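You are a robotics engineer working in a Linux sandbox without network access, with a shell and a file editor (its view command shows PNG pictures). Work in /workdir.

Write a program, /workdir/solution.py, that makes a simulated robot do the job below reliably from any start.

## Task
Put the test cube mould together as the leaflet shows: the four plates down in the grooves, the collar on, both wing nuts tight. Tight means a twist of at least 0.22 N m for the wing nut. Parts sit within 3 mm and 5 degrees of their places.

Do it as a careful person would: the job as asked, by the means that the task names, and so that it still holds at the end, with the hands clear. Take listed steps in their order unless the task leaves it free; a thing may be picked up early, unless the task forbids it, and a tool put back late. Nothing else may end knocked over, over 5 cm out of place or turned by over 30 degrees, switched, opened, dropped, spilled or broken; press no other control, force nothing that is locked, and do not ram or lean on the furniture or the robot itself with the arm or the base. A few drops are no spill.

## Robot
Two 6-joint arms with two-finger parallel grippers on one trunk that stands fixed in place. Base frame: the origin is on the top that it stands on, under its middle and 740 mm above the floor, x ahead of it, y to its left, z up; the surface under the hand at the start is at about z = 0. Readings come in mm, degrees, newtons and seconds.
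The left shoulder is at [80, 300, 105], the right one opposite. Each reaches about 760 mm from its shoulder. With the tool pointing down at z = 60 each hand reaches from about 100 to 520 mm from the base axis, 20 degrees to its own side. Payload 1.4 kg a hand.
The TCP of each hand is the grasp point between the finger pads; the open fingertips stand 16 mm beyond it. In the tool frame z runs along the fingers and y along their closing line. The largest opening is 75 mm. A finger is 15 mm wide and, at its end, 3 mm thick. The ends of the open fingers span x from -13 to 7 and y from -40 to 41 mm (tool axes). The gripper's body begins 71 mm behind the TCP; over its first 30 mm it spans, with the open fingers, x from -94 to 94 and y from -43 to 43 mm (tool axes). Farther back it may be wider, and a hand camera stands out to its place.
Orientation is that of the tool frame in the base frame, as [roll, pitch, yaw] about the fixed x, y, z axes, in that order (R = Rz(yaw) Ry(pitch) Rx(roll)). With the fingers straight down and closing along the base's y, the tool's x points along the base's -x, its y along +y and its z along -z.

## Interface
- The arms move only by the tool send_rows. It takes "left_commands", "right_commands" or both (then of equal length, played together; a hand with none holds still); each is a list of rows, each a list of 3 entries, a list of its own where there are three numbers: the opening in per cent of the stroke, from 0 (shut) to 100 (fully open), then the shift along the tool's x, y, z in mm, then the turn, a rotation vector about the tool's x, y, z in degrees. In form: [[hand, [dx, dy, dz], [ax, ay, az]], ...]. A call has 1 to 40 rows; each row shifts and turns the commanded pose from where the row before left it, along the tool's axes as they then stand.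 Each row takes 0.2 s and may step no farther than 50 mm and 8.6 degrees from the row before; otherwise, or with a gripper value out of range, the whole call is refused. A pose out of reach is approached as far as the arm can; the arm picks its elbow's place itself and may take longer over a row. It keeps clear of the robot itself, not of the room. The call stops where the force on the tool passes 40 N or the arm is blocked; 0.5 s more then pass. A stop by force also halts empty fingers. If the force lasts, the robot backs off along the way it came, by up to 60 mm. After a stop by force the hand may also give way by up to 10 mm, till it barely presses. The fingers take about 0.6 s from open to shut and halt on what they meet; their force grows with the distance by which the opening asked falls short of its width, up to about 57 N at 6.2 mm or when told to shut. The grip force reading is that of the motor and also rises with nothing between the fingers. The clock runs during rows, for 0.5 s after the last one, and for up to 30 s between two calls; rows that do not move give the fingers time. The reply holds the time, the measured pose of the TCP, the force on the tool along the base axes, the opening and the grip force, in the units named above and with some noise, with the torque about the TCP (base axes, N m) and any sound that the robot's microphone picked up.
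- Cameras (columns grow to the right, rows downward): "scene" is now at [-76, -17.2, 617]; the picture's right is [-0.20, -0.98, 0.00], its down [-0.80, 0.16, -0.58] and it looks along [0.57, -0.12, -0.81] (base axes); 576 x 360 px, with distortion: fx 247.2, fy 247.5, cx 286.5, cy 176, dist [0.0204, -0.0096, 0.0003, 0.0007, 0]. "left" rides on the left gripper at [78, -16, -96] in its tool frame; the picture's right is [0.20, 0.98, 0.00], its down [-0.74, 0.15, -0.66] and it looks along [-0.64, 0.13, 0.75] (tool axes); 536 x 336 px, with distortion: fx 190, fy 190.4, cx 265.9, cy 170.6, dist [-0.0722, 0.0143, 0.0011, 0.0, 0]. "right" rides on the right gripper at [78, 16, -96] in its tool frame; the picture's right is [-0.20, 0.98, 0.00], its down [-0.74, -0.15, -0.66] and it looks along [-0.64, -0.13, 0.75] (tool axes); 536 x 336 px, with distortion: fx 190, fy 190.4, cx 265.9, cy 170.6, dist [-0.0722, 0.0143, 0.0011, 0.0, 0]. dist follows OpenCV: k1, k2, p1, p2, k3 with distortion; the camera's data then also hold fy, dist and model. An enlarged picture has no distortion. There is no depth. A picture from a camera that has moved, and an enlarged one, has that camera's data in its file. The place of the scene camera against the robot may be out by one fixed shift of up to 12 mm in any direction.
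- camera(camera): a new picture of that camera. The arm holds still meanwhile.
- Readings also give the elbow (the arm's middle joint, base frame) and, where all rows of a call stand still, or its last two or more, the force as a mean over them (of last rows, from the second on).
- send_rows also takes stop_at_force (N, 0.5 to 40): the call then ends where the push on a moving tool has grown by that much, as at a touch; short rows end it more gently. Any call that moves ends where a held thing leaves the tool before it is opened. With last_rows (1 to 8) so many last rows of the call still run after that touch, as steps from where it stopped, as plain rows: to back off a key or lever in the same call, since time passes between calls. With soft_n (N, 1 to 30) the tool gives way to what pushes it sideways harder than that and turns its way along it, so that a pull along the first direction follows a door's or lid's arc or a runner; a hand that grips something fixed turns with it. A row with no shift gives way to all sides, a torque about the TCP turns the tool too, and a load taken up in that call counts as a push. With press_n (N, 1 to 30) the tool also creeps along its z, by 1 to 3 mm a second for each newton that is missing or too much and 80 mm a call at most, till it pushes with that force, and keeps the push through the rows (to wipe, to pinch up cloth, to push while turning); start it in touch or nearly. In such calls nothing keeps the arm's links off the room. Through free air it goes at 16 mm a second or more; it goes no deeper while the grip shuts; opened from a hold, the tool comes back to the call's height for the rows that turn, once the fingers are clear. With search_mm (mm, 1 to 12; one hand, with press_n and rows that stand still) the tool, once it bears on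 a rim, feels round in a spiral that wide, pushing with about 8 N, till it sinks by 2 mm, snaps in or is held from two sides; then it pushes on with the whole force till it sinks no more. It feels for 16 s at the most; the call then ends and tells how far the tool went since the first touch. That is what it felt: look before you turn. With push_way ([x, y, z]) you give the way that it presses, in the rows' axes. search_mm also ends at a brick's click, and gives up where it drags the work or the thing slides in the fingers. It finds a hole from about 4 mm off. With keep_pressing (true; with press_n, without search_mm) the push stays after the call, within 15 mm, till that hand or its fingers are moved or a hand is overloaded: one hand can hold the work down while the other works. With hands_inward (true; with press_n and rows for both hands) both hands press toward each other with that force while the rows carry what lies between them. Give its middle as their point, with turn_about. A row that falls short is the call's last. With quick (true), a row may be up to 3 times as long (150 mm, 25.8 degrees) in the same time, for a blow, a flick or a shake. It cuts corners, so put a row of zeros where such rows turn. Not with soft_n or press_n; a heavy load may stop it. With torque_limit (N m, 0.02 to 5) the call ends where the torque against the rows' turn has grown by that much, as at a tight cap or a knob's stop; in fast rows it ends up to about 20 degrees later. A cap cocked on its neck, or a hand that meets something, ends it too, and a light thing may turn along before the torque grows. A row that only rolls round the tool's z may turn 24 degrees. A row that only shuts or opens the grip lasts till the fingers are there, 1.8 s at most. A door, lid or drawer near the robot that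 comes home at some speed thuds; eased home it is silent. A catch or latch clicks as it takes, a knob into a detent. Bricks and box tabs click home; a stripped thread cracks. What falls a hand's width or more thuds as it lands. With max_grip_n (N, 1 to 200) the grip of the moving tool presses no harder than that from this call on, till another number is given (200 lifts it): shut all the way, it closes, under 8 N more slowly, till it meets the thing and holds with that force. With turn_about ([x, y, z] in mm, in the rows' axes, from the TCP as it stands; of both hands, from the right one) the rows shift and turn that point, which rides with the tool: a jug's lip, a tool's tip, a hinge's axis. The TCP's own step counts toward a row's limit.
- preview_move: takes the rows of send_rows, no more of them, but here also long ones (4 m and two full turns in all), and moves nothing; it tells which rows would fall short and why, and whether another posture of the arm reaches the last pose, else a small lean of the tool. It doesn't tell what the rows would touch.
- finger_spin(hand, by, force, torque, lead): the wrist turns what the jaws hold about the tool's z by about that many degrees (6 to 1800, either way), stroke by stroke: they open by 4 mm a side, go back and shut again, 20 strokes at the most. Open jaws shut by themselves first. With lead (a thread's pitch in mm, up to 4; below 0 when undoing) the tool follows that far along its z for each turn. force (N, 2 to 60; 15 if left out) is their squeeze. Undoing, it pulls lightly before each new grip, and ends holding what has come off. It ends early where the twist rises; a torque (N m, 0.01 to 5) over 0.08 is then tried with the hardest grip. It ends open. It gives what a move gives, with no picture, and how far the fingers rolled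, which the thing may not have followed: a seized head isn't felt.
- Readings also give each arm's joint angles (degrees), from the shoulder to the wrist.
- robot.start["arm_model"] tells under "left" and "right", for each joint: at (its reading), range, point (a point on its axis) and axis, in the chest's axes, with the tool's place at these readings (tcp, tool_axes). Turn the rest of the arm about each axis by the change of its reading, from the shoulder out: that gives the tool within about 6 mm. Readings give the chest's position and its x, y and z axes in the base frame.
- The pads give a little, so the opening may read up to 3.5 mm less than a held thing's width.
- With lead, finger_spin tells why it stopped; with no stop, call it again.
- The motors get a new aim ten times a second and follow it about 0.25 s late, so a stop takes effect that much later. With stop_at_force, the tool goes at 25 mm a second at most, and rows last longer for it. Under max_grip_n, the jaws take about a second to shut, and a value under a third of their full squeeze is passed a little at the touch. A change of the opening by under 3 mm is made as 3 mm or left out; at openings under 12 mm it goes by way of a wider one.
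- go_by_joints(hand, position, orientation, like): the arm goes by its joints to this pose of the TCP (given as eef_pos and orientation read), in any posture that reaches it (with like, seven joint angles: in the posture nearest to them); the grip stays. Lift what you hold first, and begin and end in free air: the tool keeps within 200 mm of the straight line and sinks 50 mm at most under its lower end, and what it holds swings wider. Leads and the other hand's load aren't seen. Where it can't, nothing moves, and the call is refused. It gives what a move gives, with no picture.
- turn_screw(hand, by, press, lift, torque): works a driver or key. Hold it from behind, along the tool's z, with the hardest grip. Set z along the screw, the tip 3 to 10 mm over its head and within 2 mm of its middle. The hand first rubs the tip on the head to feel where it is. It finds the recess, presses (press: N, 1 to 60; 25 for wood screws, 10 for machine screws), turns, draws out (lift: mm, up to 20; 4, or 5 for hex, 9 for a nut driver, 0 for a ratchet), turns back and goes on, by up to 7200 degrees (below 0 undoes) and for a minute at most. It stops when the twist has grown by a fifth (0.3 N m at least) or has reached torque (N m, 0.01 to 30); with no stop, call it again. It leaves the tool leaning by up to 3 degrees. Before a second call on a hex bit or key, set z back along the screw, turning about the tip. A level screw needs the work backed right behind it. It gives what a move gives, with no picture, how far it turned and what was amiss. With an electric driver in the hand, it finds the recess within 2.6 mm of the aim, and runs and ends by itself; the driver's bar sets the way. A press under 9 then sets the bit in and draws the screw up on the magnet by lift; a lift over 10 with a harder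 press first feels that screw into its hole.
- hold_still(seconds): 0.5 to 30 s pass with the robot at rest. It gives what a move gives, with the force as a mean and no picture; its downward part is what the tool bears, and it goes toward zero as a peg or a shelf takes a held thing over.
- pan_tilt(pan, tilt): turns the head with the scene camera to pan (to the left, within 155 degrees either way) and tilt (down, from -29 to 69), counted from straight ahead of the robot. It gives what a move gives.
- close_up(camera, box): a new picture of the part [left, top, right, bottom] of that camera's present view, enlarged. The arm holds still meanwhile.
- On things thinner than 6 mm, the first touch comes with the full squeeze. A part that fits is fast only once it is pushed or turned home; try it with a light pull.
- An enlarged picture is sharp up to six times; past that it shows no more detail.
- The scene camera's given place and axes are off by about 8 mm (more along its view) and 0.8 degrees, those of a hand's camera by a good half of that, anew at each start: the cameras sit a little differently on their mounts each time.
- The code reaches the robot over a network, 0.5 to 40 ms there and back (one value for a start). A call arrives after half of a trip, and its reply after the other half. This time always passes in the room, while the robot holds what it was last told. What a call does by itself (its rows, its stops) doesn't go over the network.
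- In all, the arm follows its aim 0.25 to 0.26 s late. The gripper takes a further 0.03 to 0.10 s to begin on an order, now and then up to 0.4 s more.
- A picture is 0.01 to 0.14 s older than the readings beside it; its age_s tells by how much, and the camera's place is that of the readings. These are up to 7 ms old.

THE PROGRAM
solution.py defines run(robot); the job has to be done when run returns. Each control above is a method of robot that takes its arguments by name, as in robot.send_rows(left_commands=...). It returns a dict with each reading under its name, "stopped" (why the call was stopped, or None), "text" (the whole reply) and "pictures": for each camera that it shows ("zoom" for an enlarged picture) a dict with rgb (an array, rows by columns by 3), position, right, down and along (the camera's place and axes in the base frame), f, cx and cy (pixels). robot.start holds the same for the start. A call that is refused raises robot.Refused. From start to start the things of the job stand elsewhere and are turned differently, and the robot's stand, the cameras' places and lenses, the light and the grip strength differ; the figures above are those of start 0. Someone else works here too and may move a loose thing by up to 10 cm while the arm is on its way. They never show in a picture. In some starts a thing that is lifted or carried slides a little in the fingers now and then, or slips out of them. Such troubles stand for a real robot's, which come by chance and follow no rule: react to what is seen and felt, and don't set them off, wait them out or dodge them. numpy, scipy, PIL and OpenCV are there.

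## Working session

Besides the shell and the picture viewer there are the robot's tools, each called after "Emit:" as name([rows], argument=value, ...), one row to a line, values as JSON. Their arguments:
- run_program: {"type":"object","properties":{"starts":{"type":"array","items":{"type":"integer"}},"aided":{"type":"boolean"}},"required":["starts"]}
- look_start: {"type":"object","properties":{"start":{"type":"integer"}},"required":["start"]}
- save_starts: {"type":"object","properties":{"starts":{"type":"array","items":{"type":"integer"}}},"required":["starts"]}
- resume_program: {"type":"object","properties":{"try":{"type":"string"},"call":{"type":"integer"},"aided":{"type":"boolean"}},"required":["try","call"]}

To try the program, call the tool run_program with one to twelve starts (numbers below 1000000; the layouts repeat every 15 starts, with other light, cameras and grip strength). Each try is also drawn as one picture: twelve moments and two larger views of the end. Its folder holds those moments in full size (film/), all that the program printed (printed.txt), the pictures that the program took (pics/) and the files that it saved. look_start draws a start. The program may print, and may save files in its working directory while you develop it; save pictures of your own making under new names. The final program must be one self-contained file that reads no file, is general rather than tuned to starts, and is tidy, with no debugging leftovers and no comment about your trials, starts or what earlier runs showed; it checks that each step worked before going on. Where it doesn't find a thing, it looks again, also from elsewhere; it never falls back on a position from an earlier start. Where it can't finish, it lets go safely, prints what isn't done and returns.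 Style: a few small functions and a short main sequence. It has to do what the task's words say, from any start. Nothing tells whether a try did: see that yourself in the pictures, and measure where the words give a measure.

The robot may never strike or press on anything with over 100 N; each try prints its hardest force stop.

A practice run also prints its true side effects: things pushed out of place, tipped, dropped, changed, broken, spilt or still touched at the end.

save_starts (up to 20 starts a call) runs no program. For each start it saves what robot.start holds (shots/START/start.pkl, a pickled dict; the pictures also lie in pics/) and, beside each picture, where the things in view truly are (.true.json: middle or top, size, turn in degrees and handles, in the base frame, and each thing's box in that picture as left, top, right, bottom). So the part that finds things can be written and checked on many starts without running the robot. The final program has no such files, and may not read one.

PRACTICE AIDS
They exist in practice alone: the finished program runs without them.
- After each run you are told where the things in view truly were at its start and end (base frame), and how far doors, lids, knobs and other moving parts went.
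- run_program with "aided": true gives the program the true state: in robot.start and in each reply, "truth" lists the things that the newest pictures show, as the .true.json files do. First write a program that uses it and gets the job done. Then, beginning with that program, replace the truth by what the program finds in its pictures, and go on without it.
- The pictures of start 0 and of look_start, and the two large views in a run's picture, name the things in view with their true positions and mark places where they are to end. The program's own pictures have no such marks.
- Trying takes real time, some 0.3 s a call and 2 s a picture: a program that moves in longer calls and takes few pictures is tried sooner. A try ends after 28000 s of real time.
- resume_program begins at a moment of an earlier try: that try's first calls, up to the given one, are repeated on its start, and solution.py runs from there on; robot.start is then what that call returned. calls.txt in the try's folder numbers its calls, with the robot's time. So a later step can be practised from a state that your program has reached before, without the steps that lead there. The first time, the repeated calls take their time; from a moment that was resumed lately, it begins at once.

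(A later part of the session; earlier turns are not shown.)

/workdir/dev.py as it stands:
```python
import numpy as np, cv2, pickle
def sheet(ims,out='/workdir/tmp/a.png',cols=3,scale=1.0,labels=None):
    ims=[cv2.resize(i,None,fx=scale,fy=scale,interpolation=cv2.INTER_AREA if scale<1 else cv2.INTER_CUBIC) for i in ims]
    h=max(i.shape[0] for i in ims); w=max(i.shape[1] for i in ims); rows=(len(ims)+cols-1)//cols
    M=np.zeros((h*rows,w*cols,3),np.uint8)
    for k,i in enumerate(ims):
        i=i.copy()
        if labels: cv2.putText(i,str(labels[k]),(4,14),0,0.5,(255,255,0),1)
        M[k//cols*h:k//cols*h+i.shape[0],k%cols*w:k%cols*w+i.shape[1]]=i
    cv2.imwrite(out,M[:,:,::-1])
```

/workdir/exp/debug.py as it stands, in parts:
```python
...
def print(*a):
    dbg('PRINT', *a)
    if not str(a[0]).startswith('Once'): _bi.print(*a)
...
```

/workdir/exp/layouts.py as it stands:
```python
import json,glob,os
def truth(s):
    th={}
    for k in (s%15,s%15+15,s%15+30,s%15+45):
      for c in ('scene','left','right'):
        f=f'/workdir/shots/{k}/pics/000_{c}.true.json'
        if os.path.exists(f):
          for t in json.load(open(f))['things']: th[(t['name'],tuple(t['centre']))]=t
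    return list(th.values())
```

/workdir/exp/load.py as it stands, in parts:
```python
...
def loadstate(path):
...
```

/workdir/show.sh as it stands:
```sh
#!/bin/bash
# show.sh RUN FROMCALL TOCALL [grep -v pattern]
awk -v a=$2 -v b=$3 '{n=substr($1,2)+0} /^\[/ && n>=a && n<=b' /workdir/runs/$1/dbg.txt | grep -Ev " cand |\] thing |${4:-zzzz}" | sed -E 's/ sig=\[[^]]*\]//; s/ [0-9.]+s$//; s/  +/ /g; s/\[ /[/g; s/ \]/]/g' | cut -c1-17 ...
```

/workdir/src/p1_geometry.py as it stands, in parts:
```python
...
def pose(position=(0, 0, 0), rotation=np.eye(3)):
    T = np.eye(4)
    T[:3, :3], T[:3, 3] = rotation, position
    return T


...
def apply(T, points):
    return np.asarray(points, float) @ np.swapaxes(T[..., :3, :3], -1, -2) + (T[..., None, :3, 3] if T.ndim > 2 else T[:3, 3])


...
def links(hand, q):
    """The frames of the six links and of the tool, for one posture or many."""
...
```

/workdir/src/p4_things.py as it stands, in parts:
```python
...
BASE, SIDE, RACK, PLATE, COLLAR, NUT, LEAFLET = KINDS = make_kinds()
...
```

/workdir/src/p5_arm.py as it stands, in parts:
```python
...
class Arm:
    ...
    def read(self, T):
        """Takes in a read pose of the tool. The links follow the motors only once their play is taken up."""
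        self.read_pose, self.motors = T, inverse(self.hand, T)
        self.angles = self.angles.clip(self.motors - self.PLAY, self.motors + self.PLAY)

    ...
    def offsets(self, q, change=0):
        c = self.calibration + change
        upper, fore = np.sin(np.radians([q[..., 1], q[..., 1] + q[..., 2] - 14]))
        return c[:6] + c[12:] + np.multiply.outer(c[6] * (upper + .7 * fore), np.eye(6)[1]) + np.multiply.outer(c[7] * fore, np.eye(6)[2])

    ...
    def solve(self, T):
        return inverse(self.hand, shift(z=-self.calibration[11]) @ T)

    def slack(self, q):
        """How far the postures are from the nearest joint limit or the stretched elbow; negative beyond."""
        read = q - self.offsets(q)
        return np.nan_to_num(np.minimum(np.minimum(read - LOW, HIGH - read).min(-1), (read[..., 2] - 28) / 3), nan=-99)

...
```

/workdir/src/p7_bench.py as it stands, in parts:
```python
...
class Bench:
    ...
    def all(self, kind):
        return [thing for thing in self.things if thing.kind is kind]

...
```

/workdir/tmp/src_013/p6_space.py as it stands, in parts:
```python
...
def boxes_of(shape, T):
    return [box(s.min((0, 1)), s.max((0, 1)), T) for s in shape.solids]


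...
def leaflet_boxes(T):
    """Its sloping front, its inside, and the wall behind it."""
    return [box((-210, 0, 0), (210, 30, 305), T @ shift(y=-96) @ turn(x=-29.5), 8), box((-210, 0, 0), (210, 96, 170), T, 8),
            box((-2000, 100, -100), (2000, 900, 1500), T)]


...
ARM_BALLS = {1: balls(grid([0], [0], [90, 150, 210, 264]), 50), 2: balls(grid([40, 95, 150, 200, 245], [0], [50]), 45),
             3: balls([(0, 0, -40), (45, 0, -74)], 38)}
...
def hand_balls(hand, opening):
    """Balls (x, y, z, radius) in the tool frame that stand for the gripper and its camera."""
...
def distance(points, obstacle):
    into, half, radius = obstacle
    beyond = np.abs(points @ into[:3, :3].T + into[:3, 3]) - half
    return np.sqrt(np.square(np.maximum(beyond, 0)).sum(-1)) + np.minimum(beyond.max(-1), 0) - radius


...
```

```bash
cd /workdir && ./show.sh 025_start3 429 441 'cand|notch|settle|line|PRINT|no place' | cut -c1-170; echo; ./show.sh 025_start7 616 760 'cand|notch|swing|fit#|grip|held|PRINT' | cut -c1-150 | grep -v "line right miss" | head -60
```

```text
[429 t1144] fit#222 collar sc=0.85 su=0 (178.8,87.2,58.3|-0.4,-0.1,-101.2) d=[-0.1 0. 0.3 0.1 0. -0.1]
[429 t1144] HOME collar
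[429 t1144] plan nut at [366.5 251.6 7.1] relays=False: cost 2.6 left grasp 15 -> 20
[429 t1144] plan nut at [214.3 325.4 7.9] relays=False: cost 2.1 left grasp 13 -> 15
[430 t1147] grip left 57 -> 57.0 force 0.0
[432 t1158] swing left n=2 to [-3.7 15.1 116.8 73.9 93.1 -6.3] miss [0.5 -1.2 1.4 0.2 -0. 0.5]
[433 t1158] fit#223 nut sc=0.69 su=12 (198.3,326.0,6.9|88.6,-0.3,86.9) d=[-4.1 -0.1 -0.6 0. -0.2 0.1]
[439 t1167] grip left 0 -> 38.1 force 52.1
[441 t1169] fit#224 nut sc=0.64 su=15 (208.6,327.0,31.4|86.0,-13.5,87.6) d=[-1.7 0. -0.6 13.1 -2.5 0.9]
[441 t1169] fit#225 nut sc=0.63 su=4 (209.2,327.6,26.9|84.0,-1.1,87.8) d=[-1.1 0.8 -4.7 0.6 -3.9 1.2]
[441 t1169] held moved [1.3 -0.3 1.2 -11.6 -1.7 -6.3] w 37.9
[441 t1169] TROUBLE the left arm cannot reach that far
[441 t1169] TROUBLE too much has gone wrong
[441 t1169] cal left [1.1 0.6 -1.5 -3.1 0.8 0.9 0. 0.6 0. -0.5 -0.5 1.2 0. -0. -0.3 -0.2 0. -0.] gap [0.9 2.1 2. 5.2 3.6 5.5]
[441 t1169] cal right [-1.6 0.2 -0.4 -0.9 -1. -0. 0.3 0.2 0.1 -0.5 -0.1 1. 0. 0. -0. 0. 0.1 -0.1] gap [0.6 1.3 1.3 3.5 5.2 4.8]
[441 t1169] real

[616 t1671] HOME nut
[616 t1671] plan nut at [420.8 266.2 7.8] relays=False: cost 2.1 left grasp 13 -> 2
[625 t1702] line left {'stop_at_force': 25} miss [0.8 1.3 -0.6 0.1 -0.2 0.4] F=[-0.6 1.5 0.8] w=56.9 
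[626 t1704] line left miss [-2.4 1.8 -0.4 0.5 0.7 -0.1] F=[1.8 -0.2 -1.6] w=56.9 
[627 t1705] line left miss [0.8 0. 0.3 0.1 -0.1 -0.3] F=[-0.4 0.2 -2.6] w=56.9 
[627 t1705] settle left (419.1,255.2,35.7|-180.0,-26.0,80.1) miss [0.8 0. 0.3 0.1 -0.1 -0.3]
[628 t1707] line left {'stop_at_force': 22} miss [0.6 -0.2 1.7 0.1 0.1 -0.2] F=[-1.3 0.8 4.1] w=56.9 
[629 t1708] line left miss [0.5 -0.4 1.4 0.1 0.1 -0.2] F=[-0.9 1.3 4.6] w=56.9 
[630 t1709] line left miss [0. -0.1 0.5 0.1 -0.1 -0.1] F=[-3.2 -2.8 7.2] w=56.9 
[630 t1709] settle left (419.1,255.2,17.7|-180.0,-26.0,80.1) miss [0. -0.1 0.5 0.1 -0.1 -0.1]
[631 t1710] line left miss [0.2 -0.2 2.8 0. -0.2 -0.] F=[-3.2 -2.1 10.7] w=56.9 
[633 t1714] line left miss [-1.5 1.3 -0.6 0.1 0.3 0.3] F=[1.1 -0.2 -3.4] w=37.8 
[641 t1729] line left miss [1. 0.2 1.1 -0. -0.5 0.1] F=[-7.3 2.6 -1.8] w=37.8 
[642 t1730] line left miss [0.2 0. 1. 0.1 0.1 -0.2] F=[-2.6 0.8 -0.3] w=37.8 
[642 t1730] settle left (482.7,-93.0,116.2|-177.4,61.2,89.7) miss [0.2 0. 1. 0.1 0.1 -0.2]
[643 t1730] SIGHT [0.3 1.6 8.9 1.7 0.9 -0.9] ekf [0.2 0.8 7.8 1.8 1.2 -1.2]
[644 t1732] line left miss [-1.5 -0.8 -1.1 -0.5 0.2 -0.6] F=[8.1 -3.9 0.8] w=37.8 
[645 t1734] line left miss [1. 0.4 -0.5 0. -0. 0.2] F=[-2.4 1.2 -2.6] w=37.8 
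[645 t1734] settle left (482.5,-93.4,111.0|-179.2,62.7,88.9) miss [1. 0.4 -0.5 0. -0. 0.2]
[647 t1750] WORK nut to -6 False z=[3. 0.4 0.] first=[1. 0.4 3. 0. -0. 0.2] last=[-0.2 -0.7 0. -0.7 -0.2 -0.4]
[648 t1750] SIGHT [0.1 -1.2 -0.2 2. 1. -1.3] ekf [-0.7 -1. -1. 2. 1. -1.6]
[648 t1750] DEPTH [0.1 -1.2 -0.2 2. 1. -1.3]
[650 t1754] line left miss [0.7 -0.4 -3.6 0.1 0.1 0.3] F=[-1.1 -0.6 -1.8] w=56.9 
[658 t1783] NUT 120 gap 7.50 off [0. 0.4 0.3 -0.1 -0.2 -11.6] 
[663 t1790] settle right (482.1,-110.0,133.9|-179.9,39.1,-93.6) miss [0. -0.3 -0.9 -0.1 -0.1 0.1]
[664 t1792] line right {'stop_at_force': 22} miss [0.6 -0.6 -1.1 -0.3 -0.1 0.] F=[6.7 1.1 1.5] w=56.9 
[666 t1794] settle right (482.1,-110.0,111.9|-179.9,39.1,-93.6) miss [-0. -0.1 -0.3 -0.1 -0.1 0.1]
[668 t1800] SCREW right (482.6,-103.5,84.7|0.1,-0.1,-3.7) want 142.5 step 7.5 -> 140.7 False twist [-0.04, 0.12, -0.07] -> [0.8, -0.84, -0.12] dz -0.3
[669 t1802] TROUBLE the right arm cannot reach that far
[674 t1813] NUT 120 gap 7.01 off [-0.4 0.1 0.9 1.3 1.5 -20.7] 
[675 t1815] TROUBLE the right hand met something
[679 t1820] NUT 120 gap 7.01 off [-0. 0.1 0.4 0.2 0.5 8.7] 
[680 t1823] line right {'stop_at_force': 25} miss [-0.5 1.9 2.6 0.6 -0.2 0.3] F=[-2.7 -1.3 0.3] w=32.8 
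[683 t1826] settle right (476.7,-106.2,125.4|179.9,39.1,-156.4) miss [-0.2 -0.1 -0.4 0.1 0. 0.1]
[684 t1828] line right {'stop_at_force': 22} miss [6.1 2.2 5. 0.5 -1.6 -0.] F=[0.3 -0.5 3.5] w=33.1 
[685 t1829] line right {'stop_at_force': 25} miss [6. 2.5 4.4 0.5 -1.6 0.] F=[1.7 0.4 2.7] w=33.1 
[686 t1830] settle right (476.7,-106.2,103.4|179.9,39.1,-156.4) miss [5. 2. 2.6 0.4 -1.3 0.]
[688 t1835] SCREW right (482.6,-103.6,84.2|-0.1,0.1,-156.4) want 67.5 step 7.5 -> 67.2 False twist [-0.08, 0.1, -0.07] -> [-0.04, 0.12, 0.1] dz 0.0 w 
[695 t1850] NUT 120 gap 6.78 off [0.2 0. 1.1 0.4 0.1 -16.] 
[696 t1852] line right {'stop_at_force': 25} miss [-2.3 -2.1 -0.1 -0.5 0.5 0.1] F=[1.8 1.3 -0.1] w=56.9 
[697 t1853] settle right (479.2,-105.7,134.3|179.9,26.1,-149.6) miss [0. 0.3 0. -0. -0.1 0.]
[698 t1855] line right {'stop_at_force': 22} miss [0. 0.7 -0.2 0.4 -0. 0.] F=[7. 2.8 1.8] w=56.9 
[698 t1855] settle right (479.2,-105.7,112.3|179.9,26.1,-149.6) miss [0. 0.7 -0.2 0.4 -0. 0.]
[700 t1860] SCREW right (482.6,-103.6,83.9|-0.1,-0.1,120.4) want 90.0 step 7.5 -> 85.4 False twist [-0.09, -0.13, 0.07] -> [0.24, -0.52, 0.04] dz -1.4
[701 t1862] TROUBLE the right arm cannot reach that far
[707 t1873] NUT 120 gap 6.48 off [0.1 0.2 2.1 -0.6 0.1 -13.1] 
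[708 t1876] TROUBLE the right hand met something
[712 t1878] NUT 120 gap 6.48 off [-0.3 -0.1 0.7 -0.1 0.3 -0.1] 
[713 t1881] line right {'stop_at_force': 25} miss [-2.5 0.4 1.3 0.1 0.3 0.2] F=[-0.6 -1. 1.8] w=35.3 
[717 t1885] settle right (481.7,-109.8,126.1|179.8,26.0,-159.3) miss [0.3 1.8 0.3 0.4 0.1 0.2]
[718 t1888] line right {'stop_at_force': 22} miss [3.1 0.9 4. 0.2 -1. -0.] F=[-3.6 -1.2 -1.2] w=32.0 
[720 t1890] settle right (481.7,-109.8,104.1|179.8,26.0,-159.3) miss [-1.3 -1.8 -1.6 -0.4 0.3 -0.1]
[722 t1894] SCREW right (485.3,-108.4,83.7|0.2,0.0,20.8) want 67.5 step 7.5 -> 67.2 False twist [0.02, -0.03, -0.03] -> [0.07, 0.12, 0.09] dz -0.8 w 1
[728 t1907] NUT 120 gap 6.25 off [-0.1 -0.2 1.3 -0.1 -0. -21.2] 
[733 t1914] settle right (481.8,-110.2,133.8|179.8,26.0,-157.8) miss [-0.2 0. -0.3 -0.1 -0. -0.1]
[734 t1916] line right {'stop_at_force': 22} miss [0.3 0.5 0.4 0.1 -0. -0.1] F=[5.3 3.5 2.] w=56.9 
[734 t1916] settle right (481.8,-110.2,111.8|179.8,26.0,-157.8) miss [0.3 0.5 0.4 0.1 -0. -0.1]
[736 t1922] SCREW right (485.4,-108.6,83.3|0.0,0.2,-67.7) want 82.5 step 7.5 -> 77.0 False twist [-0.08, -0.19, -0.01] -> [0.62, -1.26, 0.04] dz -1.1 
[737 t1923] TROUBLE the right arm cannot reach that far
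[743 t1935] NUT 120 gap 5.98 off [-0.2 -0.5 1.5 -0.2 -0.2 2.1] 
```

```bash
cd /workdir && ./show.sh 025_start7 659 690 'cand|notch|fit#|held|PRINT' | cut -c1-220; ls runs/025_start7/states | sed -n 22,34p | tr '\n' ' '; cat > exp/n3.py <<'E'
exec(open('exp/load.py').read())
b=loadstate('025_start7/states/0675_nut1.pkl'); arm=b.arms[1]
print(arm.calibration,arm.bias,arm.friction)
def P(x,y,z,r,p,w): return pose((x,y,z),Rotation.from_euler('xyz',(r,p,w),degrees=True).as_matrix())
for T in (P(476.7,-106.2,125.4,179.9,39.1,-156.4),P(476.7,-106.2,103.4,179.9,39.1,-156.4)):
    q=arm.solve(T); print(q,q-arm.offsets(q),arm.slack(q))
    B=hand_balls('right',34); Pn=apply(T,B[:,:3])
    for o in b.things:
        d=np.min([distance(Pn,x) for x in (leaflet_boxes(o.T) if o.kind is LEAFLET else boxes_of(o.shape,o.T))],0)-B[:,3]; print(o.kind.name,d.min().round(1),B[d.argmin()])
    fr=links('right',q)
    for j,B in ARM_BALLS.items():
        o=b.all(LEAFLET)[0]; Pn=apply(fr[j],B[:,:3]); print(j,(np.min([distance(Pn,x) for x in leaflet_boxes(o.T)],0)-B[:,3]).round())
E
python3 - < exp/n3.py
```

```text
[659 t1786] line right miss [-1. 1. -2. 0.3 0.6 0.] F=[7.7 -0.2 2.6] w=56.9 
[660 t1787] line right miss [1.5 1.6 1.8 0.5 -0.2 -0.1] F=[2.1 0.7 -0.6] w=56.9 
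[661 t1788] line right miss [-1.3 0.3 -0.6 0.1 0.3 0.1] F=[7.1 0.7 1.5] w=56.9 
[662 t1789] line right miss [0.5 -0.1 2.1 0. -0.3 0.1] F=[-1.2 -0.4 -2.1] w=56.9 
[663 t1790] line right miss [0. -0.3 -0.9 -0.1 -0.1 0.1] F=[0.5 -0.1 1.5] w=56.9 
[663 t1790] settle right (482.1,-110.0,133.9|-179.9,39.1,-93.6) miss [0. -0.3 -0.9 -0.1 -0.1 0.1]
[664 t1792] line right {'stop_at_force': 22} miss [0.6 -0.6 -1.1 -0.3 -0.1 0.] F=[6.7 1.1 1.5] w=56.9 
[665 t1793] line right miss [0.9 -0.1 -0.5 -0.1 -0.2 0.1] F=[-3.3 -0.5 -2.2] w=56.9 
[666 t1794] line right miss [-0. -0.1 -0.3 -0.1 -0.1 0.1] F=[4.4 0.3 1.1] w=56.9 
[666 t1794] settle right (482.1,-110.0,111.9|-179.9,39.1,-93.6) miss [-0. -0.1 -0.3 -0.1 -0.1 0.1]
[667 t1795] grip right 0 -> 37.8 force 59.6
[668 t1800] SCREW right (482.6,-103.5,84.7|0.1,-0.1,-3.7) want 142.5 step 7.5 -> 140.7 False twist [-0.04, 0.12, -0.07] -> [0.8, -0.84, -0.12] dz -0.3 w 37.8 F=[-17.1 -16
[669 t1802] grip right 57 -> 56.9 force 0.1
[669 t1802] TROUBLE the right arm cannot reach that far
[670 t1803] grip right 34 -> 37.8 force 29.4
[672 t1813] swing right n=1 to [24. 28.7 68.3 57.4 84.8 -10.5] miss [-0.3 1.1 0.7 -0.5 -0.2 0.4]
[674 t1813] NUT 120 gap 7.01 off [-0.4 0.1 0.9 1.3 1.5 -20.7] 
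[675 t1815] TROUBLE the right hand met something
[676 t1817] grip right 34 -> 32.8 force 0.0
[677 t1820] swing right n=1 to [26.8 15.9 91.1 34.5 97.4 9.3] miss [0.8 -1.1 -1.2 0.9 0.6 0.1]
[679 t1820] NUT 120 gap 7.01 off [-0. 0.1 0.4 0.2 0.5 8.7] 
[680 t1823] line right {'stop_at_force': 25} miss [-0.5 1.9 2.6 0.6 -0.2 0.3] F=[-2.7 -1.3 0.3] w=32.8 
[681 t1824] line right miss [1.4 -0.1 1.9 -0. -0.4 -0.1] F=[-2.8 -1.4 -1.3] w=32.8 
[682 t1825] line right miss [1. 0. 1.4 -0. -0.3 -0.1] F=[0.7 0.3 1.8] w=32.8 
[683 t1826] line right miss [-0.2 -0.1 -0.4 0.1 0. 0.1] F=[-1.1 0.4 0.7] w=32.8 
[683 t1826] settle right (476.7,-106.2,125.4|179.9,39.1,-156.4) miss [-0.2 -0.1 -0.4 0.1 0. 0.1]
[684 t1828] line right {'stop_at_force': 22} miss [6.1 2.2 5. 0.5 -1.6 -0.] F=[0.3 -0.5 3.5] w=33.1 
[685 t1829] line right {'stop_at_force': 25} miss [6. 2.5 4.4 0.5 -1.6 0.] F=[1.7 0.4 2.7] w=33.1 
[686 t1830] line right miss [5. 2. 2.6 0.4 -1.3 0.] F=[0.9 1.3 2.3] w=33.1 
[686 t1830] settle right (476.7,-106.2,103.4|179.9,39.1,-156.4) miss [5. 2. 2.6 0.4 -1.3 0.]
[687 t1832] grip right 0 -> 14.0 force 58.8
[688 t1835] SCREW right (482.6,-103.6,84.2|-0.1,0.1,-156.4) want 67.5 step 7.5 -> 67.2 False twist [-0.08, 0.1, -0.07] -> [-0.04, 0.12, 0.1] dz 0.0 w 14.0 F=[-1.7 -2.2 -2
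[689 t1837] grip right 34 -> 33.8 force 0.1
[690 t1839] line right miss [-8.4 -5.7 -1. -1.1 1.6 -0.1] F=[-5.9 -5.5 -3.] w=33.8 
0519_nut2.pkl 0531_nut2.pkl 0544_nut2.pkl 0557_nut2.pkl 0568_nut2.pkl 0581_nut2.pkl 0592_nut2.pkl 0603_nut2.pkl 0616_nut1.pkl 0651_nut1.pkl 0669_nut1.pkl 0675_nut1.pkl 0690_nut1.pkl [-1.76  0.32 -0.53  3.18 -1.1   2.71  0.05  0.25 -0.45  0.46 -0.33 -2.36  0.09  0.14  0.22 -0.06 -0.11  0.08] [ 0.64 -1.18 -1.16  0.47  0.29  0.17] [0.06 0.27 0.14 0.46 0.57 0.39]
[25.14 15.51 92.22 33.18 90.87  1.2 ] [26.81 15.   92.28 30.07 92.09 -1.59] 21.426765110885643
base 26.2 [  5.4 -18.5  14.5   1.6]
leaflet 96.9 [ -3.4 -18.5  14.5   1.6]
rack 147.5 [  85.   16. -105.   31.]
nut 146.1 [  85.   16. -105.   31.]
nut 15.1 [ 5.4 18.5 14.5  1.6]
1 [436. 448. 464. 478.]
2 [458. 408. 358. 313. 272.]
3 [246. 202.]
[25.14 16.04 96.55 28.31 90.87  1.2 ] [26.81 15.54 96.62 25.19 92.09 -1.59] 22.87289392915233
base 10.2 [ 5.4 18.5 14.5  1.6]
leaflet 86.0 [ -3.4 -18.5  14.5   1.6]
rack 131.1 [  85.   16. -105.   31.]
nut 139.3 [  85.   16. -105.   31.]
nut 7.9 [ 4.8 19.4  7.   2.2]
1 [435. 447. 462. 476.]
2 [451. 400. 350. 303. 262.]
3 [235. 191.]
```

```bash
cd /workdir && ls src exp && wc -l src/*
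```

```text
exp:
b1.py
b2.py
b3.py
b4.py
c1.py
d1.py
debug.py
e1.py
e2.py
e3.py
ekf1.py
f1.py
f2.py
f3.py
f4.py
f5.py
f6.py
l1.py
layouts.py
lin1.py
load.py
m1.py
m2.py
models0.py
n1.py
n2.py
n3.py
pert.py
pert2.py
pert3.py
play1.py
r1.py
res.py
st1.py
sub.py
util.py
v1.py
vr.py
xb1.py
xn1.py
xp1.py
xp2.py
xp3.py

src:
kin0.py
p1_geometry.py
p2_shapes.py
p3_vision.py
p4_things.py
p5_arm.py
p6_space.py
p7_bench.py
p8_handling.py
p9_task.py
shape0.py
   45 src/kin0.py
  125 src/p1_geometry.py
  142 src/p2_shapes.py
  249 src/p3_vision.py
  127 src/p4_things.py
  188 src/p5_arm.py
  133 src/p6_space.py
  209 src/p7_bench.py
  321 src/p8_handling.py
  110 src/p9_task.py
  155 src/shape0.py
 1804 total
```

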